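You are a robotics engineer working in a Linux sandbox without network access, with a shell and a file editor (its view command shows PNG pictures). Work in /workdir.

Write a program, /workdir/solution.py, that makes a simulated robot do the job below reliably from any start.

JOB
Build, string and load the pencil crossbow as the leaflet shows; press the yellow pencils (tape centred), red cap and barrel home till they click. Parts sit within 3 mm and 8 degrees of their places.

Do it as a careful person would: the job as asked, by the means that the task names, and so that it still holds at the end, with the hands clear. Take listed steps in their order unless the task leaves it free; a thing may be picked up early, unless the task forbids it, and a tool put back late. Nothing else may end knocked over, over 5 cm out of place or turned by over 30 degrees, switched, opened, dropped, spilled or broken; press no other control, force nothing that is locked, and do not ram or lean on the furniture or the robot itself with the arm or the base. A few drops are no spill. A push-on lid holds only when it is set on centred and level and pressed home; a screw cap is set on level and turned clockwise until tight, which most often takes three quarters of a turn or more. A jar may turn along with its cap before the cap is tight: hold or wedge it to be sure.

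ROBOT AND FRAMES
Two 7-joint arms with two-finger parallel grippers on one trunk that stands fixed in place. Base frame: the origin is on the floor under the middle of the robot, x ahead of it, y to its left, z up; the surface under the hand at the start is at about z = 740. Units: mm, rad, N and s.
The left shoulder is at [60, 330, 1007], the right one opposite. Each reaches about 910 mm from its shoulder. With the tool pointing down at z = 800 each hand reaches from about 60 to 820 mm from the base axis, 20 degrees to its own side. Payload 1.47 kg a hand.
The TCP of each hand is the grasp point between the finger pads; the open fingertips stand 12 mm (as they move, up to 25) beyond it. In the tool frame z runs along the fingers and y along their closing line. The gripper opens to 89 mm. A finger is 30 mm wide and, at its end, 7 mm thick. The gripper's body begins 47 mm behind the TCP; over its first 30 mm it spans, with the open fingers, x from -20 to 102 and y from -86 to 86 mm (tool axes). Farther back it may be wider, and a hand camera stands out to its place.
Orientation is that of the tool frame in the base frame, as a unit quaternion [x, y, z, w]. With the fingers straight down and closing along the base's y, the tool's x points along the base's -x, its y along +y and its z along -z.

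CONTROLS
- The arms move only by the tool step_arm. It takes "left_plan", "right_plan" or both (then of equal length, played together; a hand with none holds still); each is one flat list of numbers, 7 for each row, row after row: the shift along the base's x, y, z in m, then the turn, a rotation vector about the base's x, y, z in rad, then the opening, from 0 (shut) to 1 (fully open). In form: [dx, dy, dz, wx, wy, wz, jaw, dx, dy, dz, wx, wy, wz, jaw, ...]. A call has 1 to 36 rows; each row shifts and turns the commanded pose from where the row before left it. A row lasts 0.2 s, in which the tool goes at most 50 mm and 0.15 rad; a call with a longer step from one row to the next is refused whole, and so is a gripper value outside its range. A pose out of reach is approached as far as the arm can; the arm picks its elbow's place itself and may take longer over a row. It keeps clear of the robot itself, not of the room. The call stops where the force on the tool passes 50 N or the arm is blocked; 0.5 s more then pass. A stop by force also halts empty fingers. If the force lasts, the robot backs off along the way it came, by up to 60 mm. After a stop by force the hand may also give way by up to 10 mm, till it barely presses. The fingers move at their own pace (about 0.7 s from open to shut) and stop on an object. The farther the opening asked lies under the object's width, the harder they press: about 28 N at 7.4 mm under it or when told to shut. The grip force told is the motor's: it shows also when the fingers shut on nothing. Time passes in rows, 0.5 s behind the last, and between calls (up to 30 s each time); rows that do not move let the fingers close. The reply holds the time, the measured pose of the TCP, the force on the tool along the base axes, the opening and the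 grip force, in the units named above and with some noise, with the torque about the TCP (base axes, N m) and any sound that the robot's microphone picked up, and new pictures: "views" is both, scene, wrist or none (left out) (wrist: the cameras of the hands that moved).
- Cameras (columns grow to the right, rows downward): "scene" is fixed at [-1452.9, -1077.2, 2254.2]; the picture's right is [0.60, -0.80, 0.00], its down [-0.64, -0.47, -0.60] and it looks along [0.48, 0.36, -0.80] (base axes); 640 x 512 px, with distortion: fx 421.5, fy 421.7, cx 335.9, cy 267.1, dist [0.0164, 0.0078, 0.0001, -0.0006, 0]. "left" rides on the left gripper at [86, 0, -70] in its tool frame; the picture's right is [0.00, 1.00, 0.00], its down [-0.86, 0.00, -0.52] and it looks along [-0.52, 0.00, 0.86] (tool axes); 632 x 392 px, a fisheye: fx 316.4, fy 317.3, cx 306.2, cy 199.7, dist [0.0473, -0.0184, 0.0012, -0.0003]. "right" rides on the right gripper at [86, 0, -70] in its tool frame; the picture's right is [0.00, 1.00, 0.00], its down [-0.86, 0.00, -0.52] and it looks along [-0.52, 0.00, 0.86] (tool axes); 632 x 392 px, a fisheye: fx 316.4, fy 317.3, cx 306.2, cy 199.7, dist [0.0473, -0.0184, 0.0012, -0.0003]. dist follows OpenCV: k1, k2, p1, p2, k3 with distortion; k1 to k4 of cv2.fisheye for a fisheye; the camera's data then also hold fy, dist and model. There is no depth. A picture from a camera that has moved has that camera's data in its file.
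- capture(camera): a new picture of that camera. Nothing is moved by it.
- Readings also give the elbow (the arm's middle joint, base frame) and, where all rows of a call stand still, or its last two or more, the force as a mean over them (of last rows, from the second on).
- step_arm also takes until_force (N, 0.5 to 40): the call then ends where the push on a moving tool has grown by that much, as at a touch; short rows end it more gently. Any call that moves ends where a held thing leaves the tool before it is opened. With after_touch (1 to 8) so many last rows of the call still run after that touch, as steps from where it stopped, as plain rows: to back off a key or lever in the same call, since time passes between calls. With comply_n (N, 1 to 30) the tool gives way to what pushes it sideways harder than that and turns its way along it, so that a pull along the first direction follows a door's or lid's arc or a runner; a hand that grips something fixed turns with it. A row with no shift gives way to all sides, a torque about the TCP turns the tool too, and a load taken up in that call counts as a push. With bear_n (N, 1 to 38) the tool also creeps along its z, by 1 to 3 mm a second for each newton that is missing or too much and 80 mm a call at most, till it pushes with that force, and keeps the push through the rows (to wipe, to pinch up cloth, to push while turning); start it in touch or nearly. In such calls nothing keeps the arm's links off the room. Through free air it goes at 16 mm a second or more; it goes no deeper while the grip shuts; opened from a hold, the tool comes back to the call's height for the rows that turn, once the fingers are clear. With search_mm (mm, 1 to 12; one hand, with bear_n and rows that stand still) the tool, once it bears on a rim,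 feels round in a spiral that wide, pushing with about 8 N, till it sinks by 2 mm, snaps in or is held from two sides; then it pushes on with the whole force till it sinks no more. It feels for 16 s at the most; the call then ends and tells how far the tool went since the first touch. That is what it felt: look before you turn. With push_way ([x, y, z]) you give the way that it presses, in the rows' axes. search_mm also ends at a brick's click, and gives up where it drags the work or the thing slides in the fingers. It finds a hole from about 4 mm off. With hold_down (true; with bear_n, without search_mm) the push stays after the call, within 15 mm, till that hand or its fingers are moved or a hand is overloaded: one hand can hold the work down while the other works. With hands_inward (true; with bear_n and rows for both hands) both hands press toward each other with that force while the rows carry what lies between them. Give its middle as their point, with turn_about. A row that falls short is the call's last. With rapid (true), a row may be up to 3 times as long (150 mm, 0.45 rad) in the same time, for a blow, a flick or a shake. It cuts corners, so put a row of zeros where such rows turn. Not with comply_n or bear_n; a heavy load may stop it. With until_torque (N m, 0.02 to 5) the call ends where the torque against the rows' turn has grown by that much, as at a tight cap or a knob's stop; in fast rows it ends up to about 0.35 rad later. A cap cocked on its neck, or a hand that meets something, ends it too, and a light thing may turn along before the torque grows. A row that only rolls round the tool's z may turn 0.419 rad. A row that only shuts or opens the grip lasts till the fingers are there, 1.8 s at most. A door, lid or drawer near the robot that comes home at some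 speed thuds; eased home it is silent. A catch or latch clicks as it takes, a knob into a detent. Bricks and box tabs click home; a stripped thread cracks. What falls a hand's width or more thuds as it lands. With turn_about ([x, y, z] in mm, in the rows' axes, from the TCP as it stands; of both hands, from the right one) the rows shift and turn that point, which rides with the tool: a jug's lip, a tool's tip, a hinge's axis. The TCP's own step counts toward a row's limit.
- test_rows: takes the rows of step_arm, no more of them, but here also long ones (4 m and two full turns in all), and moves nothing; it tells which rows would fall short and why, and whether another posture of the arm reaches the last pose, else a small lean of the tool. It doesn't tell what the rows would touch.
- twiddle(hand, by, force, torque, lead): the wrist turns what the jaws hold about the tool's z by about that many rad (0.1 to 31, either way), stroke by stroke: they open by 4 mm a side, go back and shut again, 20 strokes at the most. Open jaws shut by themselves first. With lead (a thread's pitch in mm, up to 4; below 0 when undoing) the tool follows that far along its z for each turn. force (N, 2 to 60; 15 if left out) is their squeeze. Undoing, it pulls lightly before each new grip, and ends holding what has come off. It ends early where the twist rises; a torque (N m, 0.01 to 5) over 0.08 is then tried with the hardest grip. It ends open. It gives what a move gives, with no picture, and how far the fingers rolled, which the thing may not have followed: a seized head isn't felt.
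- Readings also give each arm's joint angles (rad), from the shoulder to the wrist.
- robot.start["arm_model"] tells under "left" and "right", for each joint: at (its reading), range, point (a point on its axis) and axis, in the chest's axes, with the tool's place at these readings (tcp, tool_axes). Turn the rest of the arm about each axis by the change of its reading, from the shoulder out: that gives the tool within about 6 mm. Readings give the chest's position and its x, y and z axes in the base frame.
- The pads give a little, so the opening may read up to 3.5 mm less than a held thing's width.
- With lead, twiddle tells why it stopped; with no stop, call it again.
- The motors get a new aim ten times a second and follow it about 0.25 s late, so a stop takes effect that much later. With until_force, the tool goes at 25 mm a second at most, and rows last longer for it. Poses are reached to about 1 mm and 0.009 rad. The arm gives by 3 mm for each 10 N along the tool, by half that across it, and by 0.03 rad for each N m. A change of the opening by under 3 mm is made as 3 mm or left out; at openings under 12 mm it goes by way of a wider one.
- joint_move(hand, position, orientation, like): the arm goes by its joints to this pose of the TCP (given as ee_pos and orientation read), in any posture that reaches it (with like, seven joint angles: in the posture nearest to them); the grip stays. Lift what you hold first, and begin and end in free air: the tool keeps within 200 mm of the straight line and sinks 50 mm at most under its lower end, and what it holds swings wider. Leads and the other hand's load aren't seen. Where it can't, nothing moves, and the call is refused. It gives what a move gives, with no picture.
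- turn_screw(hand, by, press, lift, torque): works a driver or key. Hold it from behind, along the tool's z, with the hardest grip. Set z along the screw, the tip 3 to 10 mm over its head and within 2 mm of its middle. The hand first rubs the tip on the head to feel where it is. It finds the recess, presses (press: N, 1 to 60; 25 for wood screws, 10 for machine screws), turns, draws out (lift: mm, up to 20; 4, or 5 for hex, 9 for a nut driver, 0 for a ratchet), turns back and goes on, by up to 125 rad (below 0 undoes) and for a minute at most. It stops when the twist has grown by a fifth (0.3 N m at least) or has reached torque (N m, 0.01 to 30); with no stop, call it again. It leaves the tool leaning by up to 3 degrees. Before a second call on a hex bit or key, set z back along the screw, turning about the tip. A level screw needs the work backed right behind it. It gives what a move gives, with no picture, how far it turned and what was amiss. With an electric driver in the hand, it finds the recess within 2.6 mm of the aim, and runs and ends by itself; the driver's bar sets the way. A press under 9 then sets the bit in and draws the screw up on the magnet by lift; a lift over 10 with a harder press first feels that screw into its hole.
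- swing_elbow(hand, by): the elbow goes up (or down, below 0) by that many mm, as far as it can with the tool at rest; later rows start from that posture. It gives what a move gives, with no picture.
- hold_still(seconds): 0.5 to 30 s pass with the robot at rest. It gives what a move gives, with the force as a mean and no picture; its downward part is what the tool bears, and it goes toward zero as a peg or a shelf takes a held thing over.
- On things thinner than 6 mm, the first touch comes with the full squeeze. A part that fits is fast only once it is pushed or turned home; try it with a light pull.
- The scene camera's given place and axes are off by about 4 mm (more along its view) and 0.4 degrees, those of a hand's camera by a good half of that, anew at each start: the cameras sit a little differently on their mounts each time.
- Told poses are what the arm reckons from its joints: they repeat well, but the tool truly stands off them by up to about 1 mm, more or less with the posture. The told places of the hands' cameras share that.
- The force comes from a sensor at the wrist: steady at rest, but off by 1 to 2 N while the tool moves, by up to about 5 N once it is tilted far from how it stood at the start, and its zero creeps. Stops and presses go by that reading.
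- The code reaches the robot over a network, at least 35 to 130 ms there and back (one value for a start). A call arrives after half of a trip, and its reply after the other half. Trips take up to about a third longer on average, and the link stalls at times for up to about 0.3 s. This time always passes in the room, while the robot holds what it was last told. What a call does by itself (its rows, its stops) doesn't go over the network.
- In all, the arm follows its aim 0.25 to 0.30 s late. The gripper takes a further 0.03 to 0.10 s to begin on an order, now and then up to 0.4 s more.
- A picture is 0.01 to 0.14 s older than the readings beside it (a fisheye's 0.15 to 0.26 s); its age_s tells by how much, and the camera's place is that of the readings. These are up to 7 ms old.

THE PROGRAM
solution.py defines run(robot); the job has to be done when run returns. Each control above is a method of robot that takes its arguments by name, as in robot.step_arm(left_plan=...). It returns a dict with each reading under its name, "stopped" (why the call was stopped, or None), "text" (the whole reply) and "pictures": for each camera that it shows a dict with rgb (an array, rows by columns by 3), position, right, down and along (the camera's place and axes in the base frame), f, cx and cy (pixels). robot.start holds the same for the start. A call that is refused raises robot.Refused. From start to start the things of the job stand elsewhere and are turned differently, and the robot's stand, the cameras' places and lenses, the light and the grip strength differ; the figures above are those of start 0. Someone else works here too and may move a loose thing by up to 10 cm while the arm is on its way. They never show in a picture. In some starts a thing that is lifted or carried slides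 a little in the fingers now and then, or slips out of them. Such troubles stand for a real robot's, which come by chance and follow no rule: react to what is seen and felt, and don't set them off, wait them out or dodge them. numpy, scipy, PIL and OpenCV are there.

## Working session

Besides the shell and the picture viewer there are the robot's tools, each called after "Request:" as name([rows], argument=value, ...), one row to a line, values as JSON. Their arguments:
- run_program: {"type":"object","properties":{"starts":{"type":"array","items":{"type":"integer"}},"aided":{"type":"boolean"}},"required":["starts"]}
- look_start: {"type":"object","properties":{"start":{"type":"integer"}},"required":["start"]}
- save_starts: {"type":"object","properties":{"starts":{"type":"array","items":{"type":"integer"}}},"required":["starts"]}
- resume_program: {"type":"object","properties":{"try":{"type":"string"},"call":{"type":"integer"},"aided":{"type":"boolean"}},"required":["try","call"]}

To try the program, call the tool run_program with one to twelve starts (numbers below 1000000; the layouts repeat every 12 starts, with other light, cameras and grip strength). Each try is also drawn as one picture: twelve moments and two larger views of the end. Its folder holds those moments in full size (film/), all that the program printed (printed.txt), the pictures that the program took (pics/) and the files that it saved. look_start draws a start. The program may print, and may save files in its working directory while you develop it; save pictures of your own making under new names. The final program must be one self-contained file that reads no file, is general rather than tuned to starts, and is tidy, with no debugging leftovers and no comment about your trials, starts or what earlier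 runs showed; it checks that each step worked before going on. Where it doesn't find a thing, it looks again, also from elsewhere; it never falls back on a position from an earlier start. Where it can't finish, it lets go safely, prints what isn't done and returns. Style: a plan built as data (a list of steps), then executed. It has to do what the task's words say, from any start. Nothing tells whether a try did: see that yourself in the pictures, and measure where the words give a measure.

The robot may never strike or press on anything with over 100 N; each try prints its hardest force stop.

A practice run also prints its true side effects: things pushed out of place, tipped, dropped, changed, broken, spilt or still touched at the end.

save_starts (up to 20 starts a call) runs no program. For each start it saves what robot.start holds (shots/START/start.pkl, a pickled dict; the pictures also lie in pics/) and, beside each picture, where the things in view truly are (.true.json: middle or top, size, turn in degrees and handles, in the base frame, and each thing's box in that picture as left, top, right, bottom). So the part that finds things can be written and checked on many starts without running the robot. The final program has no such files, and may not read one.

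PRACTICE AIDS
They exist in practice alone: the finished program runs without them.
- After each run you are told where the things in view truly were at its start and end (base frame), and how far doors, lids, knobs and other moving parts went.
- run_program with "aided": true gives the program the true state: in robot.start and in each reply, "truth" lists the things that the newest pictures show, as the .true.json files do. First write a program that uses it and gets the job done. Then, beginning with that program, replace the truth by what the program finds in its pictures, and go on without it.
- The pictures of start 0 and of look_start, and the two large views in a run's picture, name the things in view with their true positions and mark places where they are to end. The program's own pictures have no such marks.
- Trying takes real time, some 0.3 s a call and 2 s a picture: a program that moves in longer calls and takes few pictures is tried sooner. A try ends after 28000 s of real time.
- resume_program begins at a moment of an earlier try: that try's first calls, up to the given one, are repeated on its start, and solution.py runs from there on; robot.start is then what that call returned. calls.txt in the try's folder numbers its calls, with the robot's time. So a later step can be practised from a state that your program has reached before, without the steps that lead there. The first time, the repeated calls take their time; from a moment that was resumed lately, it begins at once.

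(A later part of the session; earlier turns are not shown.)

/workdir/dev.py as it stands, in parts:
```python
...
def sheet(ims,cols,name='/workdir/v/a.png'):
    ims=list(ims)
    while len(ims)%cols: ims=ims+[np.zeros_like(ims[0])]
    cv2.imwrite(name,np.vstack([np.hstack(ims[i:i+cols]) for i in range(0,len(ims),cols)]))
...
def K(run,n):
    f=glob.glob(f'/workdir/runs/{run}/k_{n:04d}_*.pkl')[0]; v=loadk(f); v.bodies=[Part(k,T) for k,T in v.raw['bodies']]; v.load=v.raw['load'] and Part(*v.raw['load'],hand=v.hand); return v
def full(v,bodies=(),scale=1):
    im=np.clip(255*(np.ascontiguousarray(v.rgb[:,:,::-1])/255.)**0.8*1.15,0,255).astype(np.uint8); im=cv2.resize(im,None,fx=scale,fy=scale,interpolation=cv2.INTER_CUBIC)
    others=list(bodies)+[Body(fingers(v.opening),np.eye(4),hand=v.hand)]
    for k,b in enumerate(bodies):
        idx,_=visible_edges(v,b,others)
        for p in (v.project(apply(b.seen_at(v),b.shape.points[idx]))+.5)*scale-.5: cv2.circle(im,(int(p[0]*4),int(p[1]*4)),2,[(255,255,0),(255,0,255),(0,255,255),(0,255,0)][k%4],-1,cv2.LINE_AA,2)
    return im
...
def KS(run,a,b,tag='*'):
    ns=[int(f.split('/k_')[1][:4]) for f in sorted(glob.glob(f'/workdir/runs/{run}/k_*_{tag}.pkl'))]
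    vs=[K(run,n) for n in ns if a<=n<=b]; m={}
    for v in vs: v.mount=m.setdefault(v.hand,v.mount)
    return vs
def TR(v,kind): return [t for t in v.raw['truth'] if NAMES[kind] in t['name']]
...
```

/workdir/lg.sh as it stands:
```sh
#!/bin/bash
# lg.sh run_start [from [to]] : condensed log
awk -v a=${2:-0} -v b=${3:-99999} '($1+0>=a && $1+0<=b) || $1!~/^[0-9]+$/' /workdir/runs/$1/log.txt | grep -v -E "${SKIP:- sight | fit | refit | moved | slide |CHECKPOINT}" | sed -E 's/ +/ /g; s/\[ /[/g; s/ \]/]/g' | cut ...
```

```bash
cd /workdir; SKIP=' sight | fit | refit | moved | slide |CHECKPOINT| furniture' ./lg.sh 027_start132 80 700 | cut -c1-180 | head -120
```

```text
 80 # 119.1 {'head pan, tilt': [0.319, 0.866]}
 82 # 120.6 {'head pan, tilt': [0.319, 0.866]}
 83 # 122.1 {'head pan, tilt': [0.319, 0.866]}
 85 # 123.8 {'head pan, tilt': [0.319, 0.866]}
 88 # 126.0 {'head pan, tilt': [0.319, 0.866]}
 91 # 128.0 {'head pan, tilt': [0.319, 0.866]}
 92 studied saddle [349.36 -267.37 749.87] tilt 0.0 yaw 29.1 0.74 ERR [-0.64 0.63 -0.13] true yaw -61.0 tilt 0
 92 choose saddle 700 1260 37 20 right cost 1.15 w 28 open 39 drop 0.0 tip [0. 0. 7.25] lean 0>0 yaw -151>-94 seatcost 0.0
 93 # 131.6 {'head pan, tilt': [0.319, 0.866]}
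 95 # 133.4 {'head pan, tilt': [0.319, 0.866]}
 96 last look [-0.21 -0.17 -0. -0.02 0.03 0.06] 0.75 0.74
 97 # 135.5 {'head pan, tilt': [0.319, 0.866]}
 98 # 137.6 {'head pan, tilt': [0.319, 0.866]}
 99 # 138.9 {'head pan, tilt': [0.319, 0.866]}
 99 picked [-0.2 0.16 0.01 -0.22 -0.06 -0.25] opening 28.0 width 28 force [0. 0.5 0.5]
 100 # 140.4 {'head pan, tilt': [0.319, 0.866]}
 101 # 141.5 {'head pan, tilt': [0.319, 0.866]}
 103 # 145.5 {'head pan, tilt': [0.319, 0.866]}
 104 in hand [0.81 -0.13 -0.1 -0. 0.04 0.02] 0.65 slid [1.22 -0.12 -0.57 -0. 0.21 0.03] 0.69 ERR [-0. -0.34 0.27] true yaw -4.0 tilt 1
 106 # 147.5 {'head pan, tilt': [0.319, 0.866]}
 107 # 148.6 {'head pan, tilt': [0.319, 0.866]}
 108 # 149.7 {'head pan, tilt': [0.319, 0.866]}
 109 # 150.8 {'head pan, tilt': [0.319, 0.866]}
 110 # 151.8 {'head pan, tilt': [0.319, 0.866]}
 111 # 154.4 {'head pan, tilt': [0.319, 0.866]}
 111 lowered [0.19 0.21 0.02 0.09 -0.2 0.] touch
 112 # 155.7 {'head pan, tilt': [0.319, 0.866]}
 113 # 157.0 {'head pan, tilt': [0.319, 0.866]}
 115 # 158.7 {'head pan, tilt': [0.319, 0.866]}
 116 # 160.2 {'head pan, tilt': [0.319, 0.866]}
 119 # 162.4 {'head pan, tilt': [0.319, 0.866]}
 120 verify saddle [0.23 0.15 -0.04 0.33 0.43 0.22] [0.74, 0.74] [1.94, 1.94] ERR [-0.22 -0.35 -0.29] true yaw -4.0 tilt 0
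 120 STEP lay first yellow pencil 0 162.4
 121 # 164.0 {'head pan, tilt': [0.319, 0.866]}
 122 # 166.2 {'head pan, tilt': [0.319, 0.866]}
 124 # 167.6 {'head pan, tilt': [0.319, 0.866]}
 125 # 169.3 {'head pan, tilt': [0.319, 0.866]}
 127 # 170.7 {'head pan, tilt': [0.319, 0.866]}
 130 # 172.9 {'head pan, tilt': [0.319, 0.866]}
 131 studied yellow [383.03 496.7 764.23] tilt 0.0 yaw 1.7 0.68 ERR [0.03 -0.3 -0.77] true yaw -88.0 tilt 0
 131 choose yellow 3360 1960 1 1 left cost 0.16 w 8 open 19 drop 0.0 tip [-72. 0. -5.] lean 0>0 yaw -178>176 seatcost 0.0
 132 # 175.9 {'head pan, tilt': [0.319, 0.866]}
 133 # 176.8 {'head pan, tilt': [0.319, 0.866]}
 134 # 178.6 {'head pan, tilt': [0.319, 0.866]}
 136 # 180.3 {'head pan, tilt': [0.319, 0.866]}
 137 last look [-0.28 0.15 0. -0.02 0.02 -0.06] 0.63 0.68
 138 # 182.4 {'head pan, tilt': [0.319, 0.866]}
 139 # 184.5 {'head pan, tilt': [0.319, 0.866]}
 140 # 185.6 {'head pan, tilt': [0.319, 0.866]}
 141 # 186.7 {'head pan, tilt': [0.319, 0.866]}
 142 # 187.8 {'head pan, tilt': [0.319, 0.866]}
 143 # 188.9 {'head pan, tilt': [0.319, 0.866]}
 144 # 190.2 {'head pan, tilt': [0.319, 0.866]}
 144 picked [-0.12 0.15 0.79 0.23 0.32 -0.02] opening 8.0 width 8 force [-0.1 -0.6 -0.1]
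 145 # 191.7 {'head pan, tilt': [0.319, 0.866]}
 146 # 192.8 {'head pan, tilt': [0.319, 0.866]}
 148 # 196.1 {'head pan, tilt': [0.319, 0.866]}
 149 in hand [-0.14 -0.02 0.04 0. 0.02 -0.03] 0.37 slid [-0.2 0.01 0.45 0. -0.31 -0.03] 0.42 ERR [0.59 -0.18 -8.73] true yaw -97.0 tilt 32
 151 # 198.2 {'head pan, tilt': [0.319, 0.866]}
 152 # 199.3 {'head pan, tilt': [0.319, 0.866]}
 153 # 200.4 {'head pan, tilt': [0.319, 0.866]}
 154 # 201.5 {'head pan, tilt': [0.319, 0.866]}
 155 # 202.6 {'head pan, tilt': [0.319, 0.866]}
 156 # 204.0 {'head pan, tilt': [0.319, 0.866]}
 156 lowered [-0.31 2.09 5.05 -0.23 0.01 0.36] touch
 157 # 205.3 {'head pan, tilt': [0.319, 0.866]}
 158 # 206.6 {'head pan, tilt': [0.319, 0.866]}
 160 # 208.4 {'head pan, tilt': [0.319, 0.866]}
 161 # 210.1 {'head pan, tilt': [0.319, 0.866]}
 164 # 212.3 {'head pan, tilt': [0.319, 0.866]}
 165 verify first yellow pencil [-2.16 -1.06 2.42 0. -0.7 0.01] [0.15, 0.19] [0.15, 0.22] ERR [-84.97 53.1 29.02] true yaw -76.0 tilt 60
 165 FAILURE the first yellow pencil is not in its place lay>verify
 165 STEP lay first yellow pencil 1 212.3
 167 # 215.5 {'head pan, tilt': [0.319, 0.866]}
 170 # 217.9 {'head pan, tilt': [0.319, 0.866]}
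 172 # 223.9 {'head pan, tilt': [0.319, 0.866]}
 174 # 225.3 {'head pan, tilt': [0.319, 0.866]}
 177 # 227.5 {'head pan, tilt': [0.319, 0.866]}
 178 studied yellow [470.43 81.18 769.23] tilt 0.1 yaw 14.7 0.7 ERR [0.43 0.18 -0.77] true yaw -76.0 tilt 60
 178 choose yellow 3360 3672 19 3 left cost 0.43 w 8 open 19 drop 0.0 tip [-72. 0. -5.] lean 0>0 yaw 15>176 seatcost 0.0
 179 # 230.4 {'head pan, tilt': [0.319, 0.866]}
 181 # 232.9 {'head pan, tilt': [0.319, 0.866]}
 182 last look [-0.41 0.41 0. 0.01 0.01 -0.05] 0.58 0.7
 183 # 235.0 {'head pan, tilt': [0.319, 0.866]}
 184 # 237.1 {'head pan, tilt': [0.319, 0.866]}
 185 # 238.2 {'head pan, tilt': [0.319, 0.866]}
 186 # 239.3 {'head pan, tilt': [0.319, 0.866]}
 187 # 240.4 {'head pan, tilt': [0.319, 0.866]}
 188 # 241.4 {'head pan, tilt': [0.319, 0.866]}
 189 # 242.8 {'head pan, tilt': [0.319, 0.866]}
 189 picked [-0.51 -0.07 0.09 0.1 0.02 -0.17] opening 8.0 width 8 force [0.1 -0.5 -0.1]
 190 # 244.3 {'head pan, tilt': [0.319, 0.866]}
 191 # 245.3 {'head pan, tilt': [0.319, 0.866]}
 193 # 251.3 {'head pan, tilt': [0.319, 0.866]}
 194 in hand [-0.1 0.13 -0.02 0. 0.02 0.02] 0.6 slid [1.12 -0.04 -4.61 0. 3.83 -0.06] 0.59 ERR [-0.57 -0.42 -0.56] true yaw 86.0 tilt 61
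 196 # 253.2 {'head pan, tilt': [0.319, 0.866]}
 197 # 254.3 {'head pan, tilt': [0.319, 0.866]}
 198 # 255.6 {'head pan, tilt': [0.319, 0.866]}
 199 # 256.7 {'head pan, tilt': [0.319, 0.866]}
 200 # 257.8 {'head pan, tilt': [0.319, 0.866]}
 201 # 260.3 {'head pan, tilt': [0.319, 0.866]}
 201 lowered [-0.51 0.05 -0.72 -0. 0.03 -0.01] None
 202 # 261.6 {'head pan, tilt': [0.319, 0.866]}
 203 # 262.9 {'head pan, tilt': [0.319, 0.866]}
 205 # 265.0 {'head pan, tilt': [0.319, 0.866]}
 206 # 266.6 {'head pan, tilt': [0.319, 0.866]}
 209 # 268.8 {'head pan, tilt': [0.319, 0.866]}
 210 verify first yellow pencil [-0.83 0.68 0.12 0. -0.13 0.31] [0.68, 0.69] [1.73, 1.74] ERR [-0.4 -0.33 -0.28] true yaw 86.0 tilt 60
 210 STEP press first yellow pencil 0 268.8
 211 # 271.2 {'head pan, tilt': [0.319, 0.866]}
 212 # 273.3 {'head pan, tilt': [0.319, 0.866]}
 214 # 274.7 {'head pan, tilt': [0.319, 0.866]}
 215 # 276.2 {'head pan, tilt': [0.319, 0.866]}
 216 # 277.3 {'head pan, tilt': [0.319, 0.866]}
 217 # 278.4 {'head pan, tilt': [0.319, 0.866]}
 218 # 279.5 {'head pan, tilt': [0.319, 0.866]}
 219 # 280.6 {'head pan, tilt': [0.319, 0.866]}
 220 # 282.5 {'head pan, tilt': [0.319, 0.866]}
 221 # 284.8 {'head pan, tilt': [0.319, 0.866], 'heard': 'snap'}
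 221 pressed 12 [0.5 -0.66 -0.34 0. 0.17 -0.11] [-0.2 0.1 1.9] 1
```

```bash
cd /workdir; for f in runs/02[2-7]_start*/log.txt; do echo -n "$(basename $(dirname $f)) "; grep -E "verify second yellow" $f | sed -E 's/ +/ /g; s/\[ /[/g; s/ \]/]/g' | awk '{printf "z %s sc %s %s tilt %s | ", $8, $12,$13, $NF}'; echo; done | cut -c1-160; cat dry.py | head -120
```

```text
022_start0 
023_start12 
023_start13 
023_start14 
023_start15 
023_start16 
023_start17 
023_start18 z 0.17 sc [0.67, 0.67] tilt 0 | z 0.14 sc [0.67, 0.68] tilt 0 | 
023_start19 
023_start20 
023_start21 
023_start22 
023_start23 
024_start108 z 0.24 sc [0.69, 0.69] tilt 0 | z 0.62 sc [0.73, 0.73] tilt 0 | 
024_start109 z 0.17 sc [0.66, 0.67] tilt 0 | 
024_start110 z 0.15 sc [0.69, 0.69] tilt 0 | z 0.34 sc [0.75, 0.75] tilt 0 | 
024_start111 z 0.99 sc [0.59, 0.59] tilt 10 | z 0.33 sc [0.68, 0.68] tilt 10 | 
024_start112 z 0.17 sc [0.66, 0.66] tilt 0 | z 0.37 sc [0.68, 0.68] tilt 0 | 
024_start113 z 0.29 sc [0.71, 0.71] tilt 0 | z 0.38 sc [0.7, 0.7] tilt 0 | 
024_start115 z 0.26 sc [0.67, 0.67] tilt 0 | z 0.46 sc [0.76, 0.76] tilt 0 | 
024_start116 z 0.25 sc [0.68, 0.68] tilt 0 | z 0.31 sc [0.66, 0.66] tilt 0 | 
024_start117 z 0.67 sc [0.55, 0.55] tilt 13 | z 0.18 sc [0.64, 0.64] tilt 11 | 
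024_start118 z 0.3 sc [0.67, 0.67] tilt 46 | z -0.04 sc [0.71, 0.71] tilt 60 | 
025_start120 z 1.76 sc [0.58, 0.62] tilt 38 | z -0.02 sc [0.6, 0.6] tilt 22 | 
025_start121 z 0.19 sc [0.69, 0.69] tilt 0 | z 0.31 sc [0.67, 0.67] tilt 0 | 
025_start122 z 0.22 sc [0.68, 0.68] tilt 0 | z 0.31 sc [0.65, 0.65] tilt 0 | 
025_start123 z 0.1 sc [0.67, 0.67] tilt 0 | z 0.2 sc [0.65, 0.65] tilt 0 | 
025_start124 z 0.2 sc [0.68, 0.68] tilt 0 | z 0.32 sc [0.67, 0.66] tilt 0 | 
025_start125 z 0.24 sc [0.69, 0.69] tilt 0 | z 0.31 sc [0.67, 0.67] tilt 0 | 
025_start126 z 0.15 sc [0.69, 0.69] tilt 0 | z 0.22 sc [0.66, 0.66] tilt 0 | 
025_start127 z 0.15 sc [0.7, 0.7] tilt 0 | z 0.21 sc [0.69, 0.69] tilt 0 | 
025_start128 z 0.15 sc [0.69, 0.69] tilt 0 | z 0.1 sc [0.69, 0.69] tilt 0 | 
025_start129 z 0.06 sc [0.66, 0.66] tilt 0 | z 0.19 sc [0.7, 0.71] tilt 1 | 
025_start130 z 0.12 sc [0.66, 0.66] tilt 60 | z 0.19 sc [0.66, 0.66] tilt 60 | 
025_start131 z 0.29 sc [0.7, 0.7] tilt 0 | z 0.28 sc [0.7, 0.71] tilt 0 | 
026_start120 
027_start132 z 0.13 sc [0.72, 0.71] tilt 60 | z 0.41 sc [0.79, 0.79] tilt 60 | 
027_start133 z 0.03 sc [0.65, 0.65] tilt 0 | z -0.03 sc [0.73, 0.73] tilt 0 | 
027_start134 z 0.27 sc [0.71, 0.71] tilt 0 | z 0.42 sc [0.68, 0.68] tilt 0 | 
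027_start135 z 0.1 sc [0.67, 0.67] tilt 0 | z 0.35 sc [0.68, 0.67] tilt 0 | 
027_start136 z 0.19 sc [0.67, 0.67] tilt 0 | z 0.16 sc [0.62, 0.62] tilt 0 | 
027_start137 z 0.02 sc [0.67, 0.66] tilt 0 | z 0.05 sc [0.65, 0.65] tilt 0 | 
027_start138 z 0.22 sc [0.7, 0.7] tilt 0 | z 0.37 sc [0.77, 0.77] tilt 0 | 
027_start139 z 0.2 sc [0.7, 0.7] tilt 0 | z 0.23 sc [0.66, 0.66] tilt 0 | 
027_start140 z 0.29 sc [0.71, 0.71] tilt 0 | z 0.57 sc [0.68, 0.68] tilt 0 | 
027_start141 z 0.07 sc [0.66, 0.66] tilt 0 | z 0.17 sc [0.65, 0.64] tilt 0 | 
027_start142 z 0.07 sc [0.69, 0.69] tilt 1 | z 0.14 sc [0.73, 0.73] tilt 1 | 
027_start143 z 1.57 sc [0.5, 0.52] tilt 37 | z 0.04 sc [0.55, 0.55] tilt 14 | 
"""dry.py [-v] [from=K] S... : kinematic dry run of the plan, perception patched out"""
from p1 import *
import traceback, copy
args=sys.argv[1:]; dev.VERB='-v' in args
FROM=int(([a[5:] for a in args if a.startswith('from=')] or [12])[0]); SEED=int(([a[5:] for a in args if a.startswith('seed=')] or [0])[0]); RESET='reset' in args
G=dev.__dict__
class Refused(Exception): pass
class Robot:
    Refused=Refused
    def __init__(s,k):
        s.start=pickle.load(open(f'/workdir/shots/{k}/start.pkl','rb')); s.rep={k:v for k,v in s.start.items() if k!='pictures'}; s.n=0; s.warn=[]
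    def put(s,h,T,jaw=None):
        s.rep=dict(s.rep); a=s.cell.arms[h]; q=a.chain.posture(T)
        s.rep[h+'_ee_pos']=T[:3,3]; s.rep[h+'_orientation']=Rotation.from_matrix(T[:3,:3]).as_quat()
        if q is not None: s.rep[h+'_joint angles']=q
        if jaw is not None: s.rep[h+'_opening']=jaw*89 if jaw else s.width
    def walk(s,h,plan):
        T=s.cell.arms[h].reading(); out=[]
        for r in np.reshape(plan,(-1,7)): T=nudged(T,np.r_[r[:3]*1000,r[3:6]]); out.append(T)
        return out,r[6]
    def hard(s,h,Ts):
        a=s.cell.arms[h]; last=a.joints()[6]
        for T in Ts:
            w=apply(T,[0,0,-WRIST])-SHOULDER[h]
            if np.linalg.norm(w)>REACH+8: return 'far'
            q=a.chain.posture(T)
            if q is not None:
                if abs(q[6]-last)>3.5: return 'wrist'
                last=q[6]
    def step_arm(s,until_force=None,bear_n=None,hold_down=None,push_way=None,**kw):
        s.n+=1; (k,plan),=kw.items(); h=k[:-5]; Ts,jaw=s.walk(h,plan); stop=None
        names=[f.name for f in traceback.extract_stack()]
        if until_force and names[-4] in('hold_jig','press') and np.linalg.norm(plan[:3])<0.0011: Ts=Ts[:5]; stop='touch'
        if until_force and names[-4]=='press' and until_force>10: s.cell.rig.clicks+=1
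        if s.hard(h,Ts): s.warn.append((s.hard(h,Ts),names[-6:-3]))
        s.put(h,Ts[-1],jaw); s.rep['stopped']=stop; return s.rep
    def test_rows(s,**kw):
        s.n+=1; (k,plan),=kw.items(); h=k[:-5]; why=s.hard(h,s.walk(h,plan)[0])
        if why: log('   # short',why)
        return {'text':'short' if why else 'every row is in reach'}
    def joint_move(s,hand,position,like,orientation):
        s.n+=1; s.put(hand,pose(Rotation.from_quat(orientation).as_matrix(),position)); s.rep['stopped']=None; return s.rep
Arm.look=lambda s:None
def study(s,guess,arm):
    pass
def mo(s,g,v,r):
    g.score=.8; g.merit=2; return g
Cell.make_out=mo; Cell.survey=lambda s,keep=None:None
Cell.refit=lambda *a,**k:True; G['string_shows']=lambda *a:1
G['last_look']=lambda *a:np.zeros(3); G['sight_load']=lambda *a:None
_pick=pick
def pk(cell,choice,*a,**k):
    cell.rig.robot.width=choice.grip.width; cell.rig.robot.picks.append(f'{choice.arm.hand[0]}{choice.cost:.1f}'); _pick(cell,choice,*a,**k)
G['pick']=pk
_st=stand_twin
def st(cell,arm,R,place):
    o=_st(cell,arm,R,place); o.T=ring_at(turn(EZ,rng.uniform(0,360)),apply(o.T,RING)+np.r_[rng.normal(0,7,2),0])
    if RESET and place[2]>760 and not hasattr(cell,'once'): cell.once=1; o.T=resting_on('tip',turn(EX,90),place)
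    return o
G['stand_twin']=st
def ent(cell,arm,name,thread):
    for T in stations(cell,name): arm.move(holding(arm,T))
G['enter']=ent
PUSHED=[a[7:].replace('_',' ') for a in args if a.startswith('pushed=')]
def ver(cell,arm,name):
    part=cell.built[name]; cell.inspect(arm,goal(cell,name)[:3,3],ROD_VIEWS if part.kind in('yellow','green') else CHECK_VIEWS)
    if name in PUSHED and not hasattr(part,'done') and name not in cell.pushed and (part.kind!='band' or name.replace('band','tip') in cell.built):
        cell.pushed.append(name); part.T=goal(cell,name)@shift({'band':8,'barrel':3}.get(part.kind,-3))
    return True
G['examine']=ver
def sl(cell,arm,T,thread): arm.move(holding(arm,T))
G['slide']=sl
_free=Cell.free
def fr(s,arm,poses,margin):
    ok=_free(s,arm,poses,margin)
    if not ok and margin<6:
        r=[s.room(arm,T,arm.opening(),margin,arm.load) for T in poses]; k=int(np.argmin(r)); T=poses[k]
        who=[(b.kind,i) for b in s.bodies() for i,m in enumerate([Body(sh,T) for sh in hand_shapes(arm.opening())]+[Body(arm.load.shape,T@arm.load.T)]) if gap(m,b,margin)<margin]
        print('      not free',k,'of',len(poses),round(r[k],1),who,apply(inverse(s.jig()),T[:3,3]),[f.name for f in traceback.extract_stack()][-5:-3])
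    return ok
Cell.free=fr
def lg(*a):
    if dev.VERB or a[0]=='FAILURE': print(*a)
G['log']=log=lg; G['WHERE']=lambda:'>'.join(f.name for f in traceback.extract_tb(sys.exc_info()[2])[1:])
G['TRUTH']=lambda p:''
for s in [int(a) for a in args if a.isdigit()]:
    rng=np.random.default_rng(s+100*SEED); t0=time.time()
    cell=mkcell(s); r=Robot(s); r.cell=cell; r.picks=[]; cell.pushed=[]; r.width=0; cell.rig.robot=r; cell.surveys=1
    for a in cell.arms.values(): r.put(a.hand,PARK[a.hand]); cell.rig.reply=r.rep
    for k,(action,name) in enumerate(PLAN):
        if k<FROM:
            if action not in (press,straighten,check_string,confirm):
                part=next(p for p in cell.loose if p.kind==SEATS[name][0]); part.T=goal(cell,name); adopt(cell,name,part); cell.unverified=None
            continue
        tr=perform(cell,action,name)
        if tr: print('STOPPED',name,tr); break
    print('== layout',s,'calls',r.n,'picks',' '.join(r.picks),'warn',r.warn,'t',round(time.time()-t0))
```

```bash
cd /workdir; grep -l "head pan" runs/02[3-7]*/log.txt; SKIP=" sight | fit | refit | moved | slide |CHECKPOINT| furniture|0.866\]\}" ./lg.sh 027_start132 221 700 | cut -c1-180 | head -120
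```

```text
runs/023_start19/log.txt
runs/023_start20/log.txt
runs/027_start132/log.txt
 221 # 284.8 {'head pan, tilt': [0.319, 0.866], 'heard': 'snap'}
 221 pressed 12 [0.5 -0.66 -0.34 0. 0.17 -0.11] [-0.2 0.1 1.9] 1
 229 verify first yellow pencil [-0.01 0.25 0.18 0. -0.03 0.37] [0.8, 0.8] [2.14, 2.14] ERR [0.8 0.34 -0.22] true yaw 86.0 tilt 60
 229 STEP lay second yellow pencil 0 291.4
 236 studied yellow [382.39 536.81 764.17] tilt 0.0 yaw 1.7 0.67 ERR [0.39 -0.19 -0.83] true yaw -88.0 tilt 0
 236 choose yellow 3360 1960 250 129 left cost 2.36 w 8 open 19 drop 8.0 tip [-72. 0. -3.5] lean 0>0 yaw -178>176 seatcost 0.0
 242 last look [-0.42 0.17 0. -0.01 0.01 0.04] 0.67 0.67
 249 picked [0.54 -0.32 -0.16 0. -0.01 0.34] opening 8.0 width 8 force [-0.2 -0.6 0.1]
 254 in hand [-0.08 0.03 -0.03 -0.01 0.01 -0.] 0.43 slid [-1.26 -0.06 -6.81 0.01 5.35 0.04] 0.51 ERR [-0.01 0.01 -1.17] true yaw -93.0 tilt 15
 261 lowered [0.02 -0.67 -0.75 -0.25 0.24 -0.4] touch
 270 verify second yellow pencil [-0.94 -0.06 0.13 0. -0.01 0.22] [0.72, 0.71] [1.75, 1.75] ERR [0.04 0.19 -0.27] true yaw -94.0 tilt 60
 270 STEP press second yellow pencil 0 340.7
 281 # 357.9 {'head pan, tilt': [0.319, 0.866], 'heard': 'snap'}
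 281 pressed 19 [-0.15 -1.39 -0.24 0.17 0.33 -0.12] [0.9 0.1 2.1] 1
 289 verify second yellow pencil [-0.13 0.04 0.41 -0. -0.13 0.21] [0.79, 0.79] [1.91, 1.91] ERR [0.36 0.56 0.01] true yaw -94.0 tilt 60
 289 STEP lay first green pencil 0 364.7
 296 studied green [385.55 416.51 763.91] tilt 0.1 yaw 1.7 0.84 ERR [0.55 -0.49 -1.09] true yaw 2.0 tilt 0
 296 choose green 2400 1400 1 1 left cost 0.15 w 8 open 19 drop 0.0 tip [15. 0. -5.] lean 0>0 yaw -178>86 seatcost 0.0
 300 last look [-1.31 -0.03 0. 0.01 0.06 0.08] 0.68 0.84
 307 picked [0.14 -0.01 0.63 0.23 -0.01 -0.08] opening 8.0 width 8 force [0.3 -0.5 -0.3]
 312 in hand [-0.42 0.06 0.01 -0. -0.01 0.04] 0.42 slid [-2.45 0.08 4.3 0. 3.4 0.04] 0.37 ERR [0.03 -0.42 -2.05] true yaw -93.0 tilt 16
 319 lowered [0.05 -0.05 -1.16 0.15 -0.02 0.02] None
 328 verify first green pencil [0.06 -0.87 0.18 0. 0.05 -0.01] [0.85, 0.85] [2.13, 2.13] ERR [0.89 -0.28 -0.01] true yaw -94.0 tilt 0
 328 STEP lay second green pencil 0 411.9
 335 studied green [384.16 456.66 763.83] tilt 0.1 yaw 1.8 0.83 ERR [0.16 -0.34 -1.17] true yaw 2.0 tilt 0
 335 choose green 2400 1400 363 146 left cost 2.32 w 8 open 19 drop 8.0 tip [15. 0. -3.5] lean 0>0 yaw -178>86 seatcost 0.0
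 341 last look [-1.06 -0.06 0. 0.01 0.06 -0.01] 0.63 0.83
 348 picked [0.43 -0.67 0.34 0.11 0.28 0.07] opening 8.0 width 8 force [0.4 -0.4 0.1]
 353 in hand [-0.09 0.1 0.01 -0. -0.01 0.02] 0.6 slid [-0.28 0.1 3.76 0. 2.99 0.02] 0.59 ERR [0.29 -0.73 -0.81] true yaw -94.0 tilt 1
 360 lowered [-0.26 0.94 0.05 0.14 0.31 -0.12] touch
 369 verify second green pencil [-0.1 0.05 0.25 0. 0.1 -0.13] [0.89, 0.89] [2.08, 2.08] ERR [0.35 -0.78 0.06] true yaw -94.0 tilt 0
 369 STEP lay cap 0 463.5
 382 studied cap [550.6 -160.17 754.32] tilt 19.2 yaw 111.4 0.62 ERR [-0.4 -0.17 0.32] true yaw 111.0 tilt 20
 382 choose cap 4148 1202 143 3 right cost 2.93 w 34.2 open 45.2 drop 0.0 tip [0. 0. 3.6] lean 19>0 yaw 111>-94 seatcost 0.0
 388 last look [-0.5 -0.5 0.17 0.05 -0.05 -0.32] 0.79 0.62
 392 picked [-0.25 -0.01 0.39 -0.01 -0.23 -0.01] opening 34.4 width 34.2 force [-0.5 1.5 -0.7]
 397 in hand [0.77 -0.06 -0.07 0.03 -0.04 -0.05] 0.72 slid [1.55 -0.09 -0.87 0.02 -0.46 -0.01] 0.74 ERR [0.38 -0.74 0.26] true yaw -94.0 tilt 0
 400 lowered [-0.31 -0.12 -0.02 0.1 0.03 0.01] touch
 409 verify cap [0.33 -0.24 0.05 0.2 -0.19 0.4] [0.78, 0.78] [2.0, 2.0] ERR [0.25 -0.23 0.31] true yaw -94.0 tilt 0
 409 STEP press cap 0 519.7
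 421 pressed 27 [-1.99 3.76 1.41 -0.34 -0.1 -0.19] [-0.2 0.3 2.] 0
 422 pressed 34 [-4.65 5.84 1.11 -1.27 -0.41 -0.19] [-0.7 -0.2 1.8] 0
 423 pressed 38 [-5.5 9.61 2.21 -1.52 -0.97 -0.31] [-4.3 -6.3 37.7] 0
 424 FAILURE the cap did not click press
 424 STEP press cap 1 557.1
 438 studied cap [388.16 122.8 810.13] tilt 0.5 yaw -93.0 0.75 ERR [0.16 -0.2 0.13] true yaw -93.0 tilt 0
 438 choose cap 4148 2350 34 13 left cost 0.99 w 34.2 open 45.2 drop 0.0 tip [0. 0. 0.6] lean 1>0 yaw -93>-94 seatcost 0.0
 444 last look [0.58 0.02 -0. -0.03 0.12 0.06] 0.74 0.75
 448 picked [-0.13 0.05 0.07 0.32 -0.02 -0.06] opening 34.4 width 34.2 force [0. -0.7 -0.7]
 453 in hand [0.39 0.01 -0.12 -0.01 0.21 0.08] 0.73 slid [0.7 0.02 -0.42 -0.02 0.29 0.08] 0.74 ERR [-0.24 -1.37 -0.1] true yaw -94.0 tilt 0
 460 lowered [0.02 0.85 -0.34 0.31 -0.12 -0.03] touch
 469 verify cap [0.17 0.52 0.01 0.13 -0.39 0.19] [0.74, 0.74] [1.93, 1.93] ERR [0.09 -0.09 0.33] true yaw -94.0 tilt 0
 481 pressed 27 [1.72 0.42 1.26 -0.23 0.23 0.23] [0.7 -1.2 1.3] 0
 482 pressed 34 [2.15 0.89 1.46 0.22 0.1 -0.24] [-1.6 -0.2 3.6] 0
 483 pressed 38 [4.33 2.05 1.36 -0.12 0.22 -0.12] [-1.4 -0.8 4.3] 0
 484 FAILURE the cap did not click press
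 484 STEP press cap 2 644.9
 494 studied cap [391.45 117.33 810.18] tilt 0.0 yaw -93.3 0.73 ERR [-0.55 -0.67 0.18] true yaw -93.0 tilt 0
 494 choose cap 4148 2355 665 1 left cost 3.03 w 34.2 open 45.2 drop 0.0 tip [-10.31 0. 4.77] lean 15>15 yaw 87>86 seatcost 0.0
 500 last look [-0.23 0.41 0. 0.04 -0.22 0.04] 0.67 0.73
 507 picked [0.25 -0.13 0.45 0.14 -0.05 0.01] opening 34.4 width 34.2 force [0.1 -1.1 -0.8]
 512 in hand [-0.1 0.02 -0.01 0.03 -0.33 -0.04] 0.58 slid [0.54 0.04 0.37 0.04 -0.73 -0.04] 0.61 ERR [-0.14 0.08 0.29] true yaw -94.0 tilt 1
 519 lowered [0.19 0.83 5.67 0.19 -0.37 0.1] touch
 528 verify cap [0.05 -1.92 2.02 1.42 -0.08 0.11] [0.32, 0.36] [1.39, 1.45] ERR [-0.32 0.32 -0.76] true yaw -94.0 tilt 16
 528 FAILURE the cap is not in its place press>lay>verify
 528 STEP press cap 3 699.0
 573 studied cap [385.19 119.94 813.13] tilt 15.7 yaw -94.2 0.76 ERR [0.19 -0.06 0.13] true yaw -94.0 tilt 16
 573 choose cap 4148 2173 260 30 left cost 2.28 w 34.2 open 45.2 drop 0.0 tip [0. 0. 3.6] lean 16>0 yaw 86>86 seatcost 0.0
 579 last look [-0.26 0.55 -0.16 -0. -0.03 0.28] 0.72 0.76
 586 picked [-0.38 0.19 0.12 -0.11 0.33 0.13] opening 34.4 width 34.2 force [0.2 -1. -1.]
 591 in hand [-0.48 0.11 -0.03 -0. 0.01 0.09] 0.63 slid [-1.21 0.11 -0.8 -0. 0.85 0.06] 0.64 ERR [0.8 0.3 0.24] true yaw -93.0 tilt 0
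 598 lowered [0.96 0.08 5.5 -0.09 -0.09 0.01] touch
 609 verify cap [0.66 -0.94 2.43 1.11 1.39 -0.45] [0.33, 0.31] [1.32, 1.37] ERR [0.49 -0.61 -0.85] true yaw -94.0 tilt 16
 609 FAILURE the cap is not in its place press>lay>verify
 609 STEP press cap 4 803.2
 620 studied cap [385.39 119.38 813.08] tilt 15.7 yaw -94.3 0.77 ERR [0.39 -0.62 0.08] true yaw -94.0 tilt 16
 620 choose cap 4148 2173 286 21 left cost 2.32 w 34.2 open 45.2 drop 0.0 tip [0. 0. 3.6] lean 16>0 yaw 86>86 seatcost 0.0
 626 last look [-0.07 0.42 -0.12 -0.04 -0.03 0.23] 0.72 0.77
 633 picked [-0.22 -0.13 -0.08 0.49 -0.24 0.08] opening 34.4 width 34.2 force [0.5 -1.3 -1.]
 638 in hand [-0.22 0.07 -0.08 -0. -0.01 -0.02] 0.6 slid [-0.77 0.07 -0.56 -0.01 -0.16 -0.02] 0.63 ERR [-0.34 0.34 0.06] true yaw -94.0 tilt 0
 645 lowered [-0.13 0.2 5.85 -0.18 0.14 0.32] touch
 656 verify cap [0.23 1.98 2.05 3.3 -0.12 -0.89] [0.33, 0.34] [1.39, 1.52] ERR [0.67 -1.37 -0.73] true yaw -92.0 tilt 16
 656 FAILURE the cap is not in its place press>lay>verify
 660 END 871.0 cpu 109
```

View /workdir/runs/027_start132/film.png

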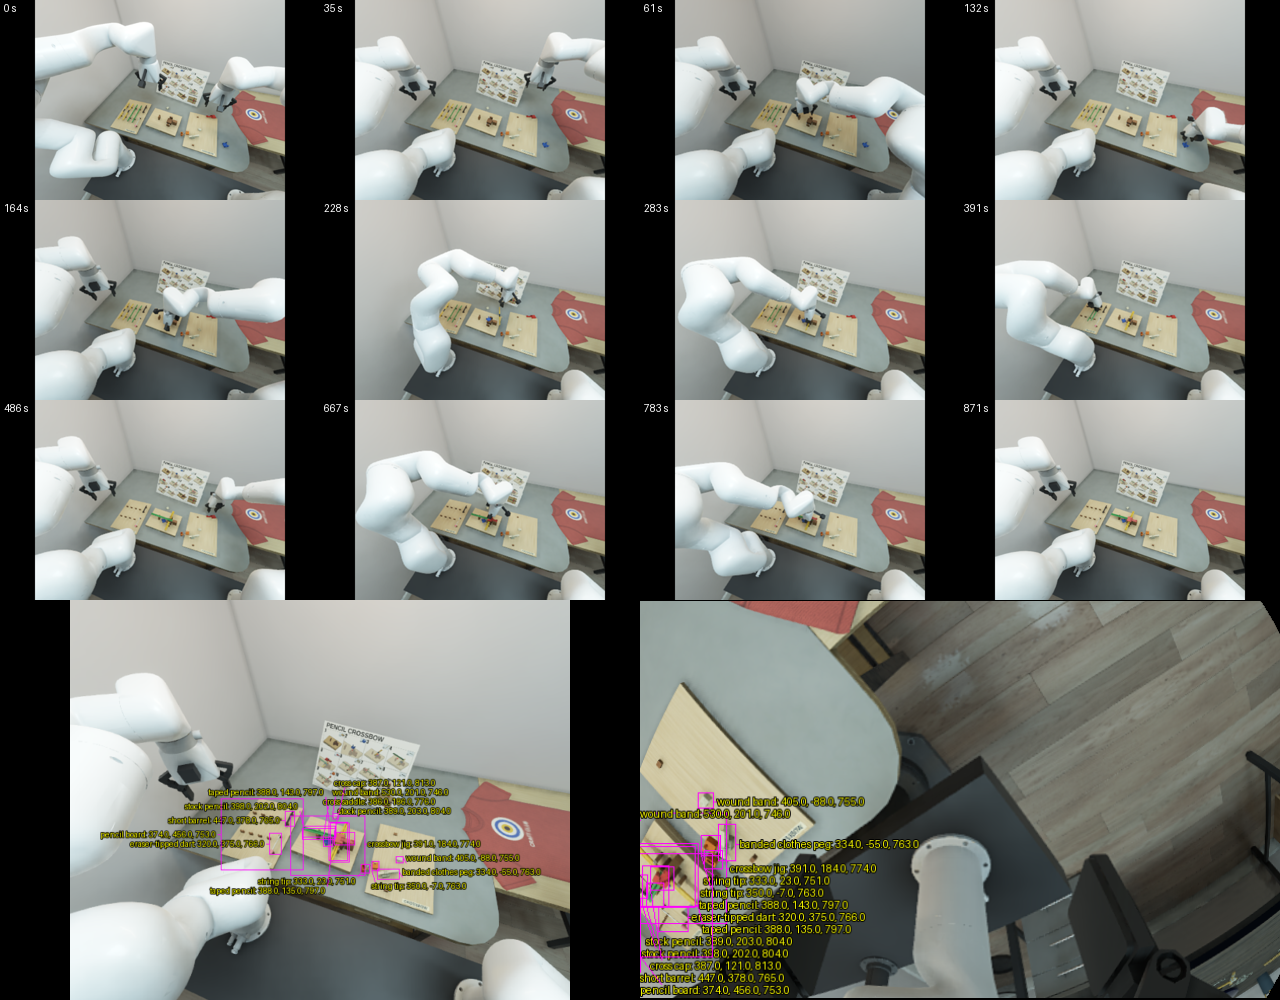

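```bash
cd /workdir; cat > t.py <<'E'
from dev import *
R='027_start132'
vs=KS(R,110,230)
for v in vs: print(v.file[-22:],[(t['centre'],t['yaw'],t.get('tilt')) for t in TR(v,'saddle')],[(t['centre'],t['yaw'],t.get('tilt')) for t in TR(v,'yellow')])
v=K(R,149)
w=K(R,254)
sheet([full(v,[v.load],1.5),full(K(R,162) if 0 else vs[[x.tag for x in vs].index('sightload')+1],[],1.5),full(w,[w.load],1.5),full(v,[],1.5)],2)
E
python t.py
```

```text
132/k_0117_examine.pkl [([388.0, 139.0, 798.0], -4.0, 0)] [([382.0, 537.0, 765.0], -88.0, 0), ([383.0, 497.0, 765.0], -88.0, 0)]
132/k_0120_examine.pkl [([388.0, 139.0, 798.0], -4.0, 0)] [([382.0, 537.0, 765.0], -88.0, 0), ([383.0, 497.0, 765.0], -88.0, 0)]
rt132/k_0128_study.pkl [([388.0, 139.0, 798.0], -4.0, 0)] [([382.0, 537.0, 765.0], -88.0, 0), ([383.0, 497.0, 765.0], -88.0, 0)]
rt132/k_0131_study.pkl [([388.0, 139.0, 798.0], -4.0, 0)] [([382.0, 537.0, 765.0], -88.0, 0), ([383.0, 497.0, 765.0], -88.0, 0)]
32/k_0137_lastlook.pkl [([388.0, 139.0, 798.0], -4.0, 0)] [([382.0, 537.0, 765.0], -88.0, 0), ([383.0, 497.0, 765.0], -88.0, 0)]
2/k_0149_sightload.pkl [([388.0, 131.0, 805.0], -4.0, 51)] [([382.0, 537.0, 765.0], -88.0, 0), ([387.0, 135.0, 825.0], -97.0, 32)]
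132/k_0162_examine.pkl [([393.0, 149.0, 802.0], -29.0, 0)] [([382.0, 537.0, 765.0], -88.0, 0), ([470.0, 81.0, 770.0], -76.0, 60)]
132/k_0165_examine.pkl [([393.0, 149.0, 802.0], -29.0, 0)] [([382.0, 537.0, 765.0], -88.0, 0), ([470.0, 81.0, 770.0], -76.0, 60)]
rt132/k_0168_study.pkl [([393.0, 149.0, 802.0], -29.0, 0)] [([382.0, 537.0, 765.0], -88.0, 0), ([470.0, 81.0, 770.0], -76.0, 60)]
rt132/k_0171_study.pkl [([393.0, 149.0, 802.0], -29.0, 0)] [([382.0, 537.0, 765.0], -88.0, 0), ([470.0, 81.0, 770.0], -76.0, 60)]
rt132/k_0175_study.pkl [([393.0, 149.0, 802.0], -29.0, 0)] [([382.0, 537.0, 765.0], -88.0, 0), ([470.0, 81.0, 770.0], -76.0, 60)]
rt132/k_0178_study.pkl [([393.0, 149.0, 802.0], -29.0, 0)] [([382.0, 537.0, 765.0], -88.0, 0), ([470.0, 81.0, 770.0], -76.0, 60)]
32/k_0182_lastlook.pkl [([393.0, 149.0, 802.0], -29.0, 0)] [([382.0, 537.0, 765.0], -88.0, 0), ([470.0, 81.0, 770.0], -76.0, 60)]
2/k_0194_sightload.pkl [([393.0, 151.0, 803.0], -30.0, 5)] [([382.0, 537.0, 765.0], -88.0, 0), ([388.0, 135.0, 815.0], 86.0, 61)]
132/k_0207_examine.pkl [([386.0, 186.0, 776.0], -54.0, 0)] [([382.0, 537.0, 765.0], -88.0, 0), ([387.0, 136.0, 797.0], 86.0, 60)]
132/k_0210_examine.pkl [([386.0, 186.0, 776.0], -54.0, 0)] [([382.0, 537.0, 765.0], -88.0, 0), ([387.0, 136.0, 797.0], 86.0, 60)]
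132/k_0226_examine.pkl [([386.0, 186.0, 776.0], -54.0, 0)] [([382.0, 537.0, 765.0], -88.0, 0), ([387.0, 135.0, 797.0], 86.0, 60)]
132/k_0229_examine.pkl [([386.0, 186.0, 776.0], -54.0, 0)] [([382.0, 537.0, 765.0], -88.0, 0), ([387.0, 135.0, 797.0], 86.0, 60)]
```

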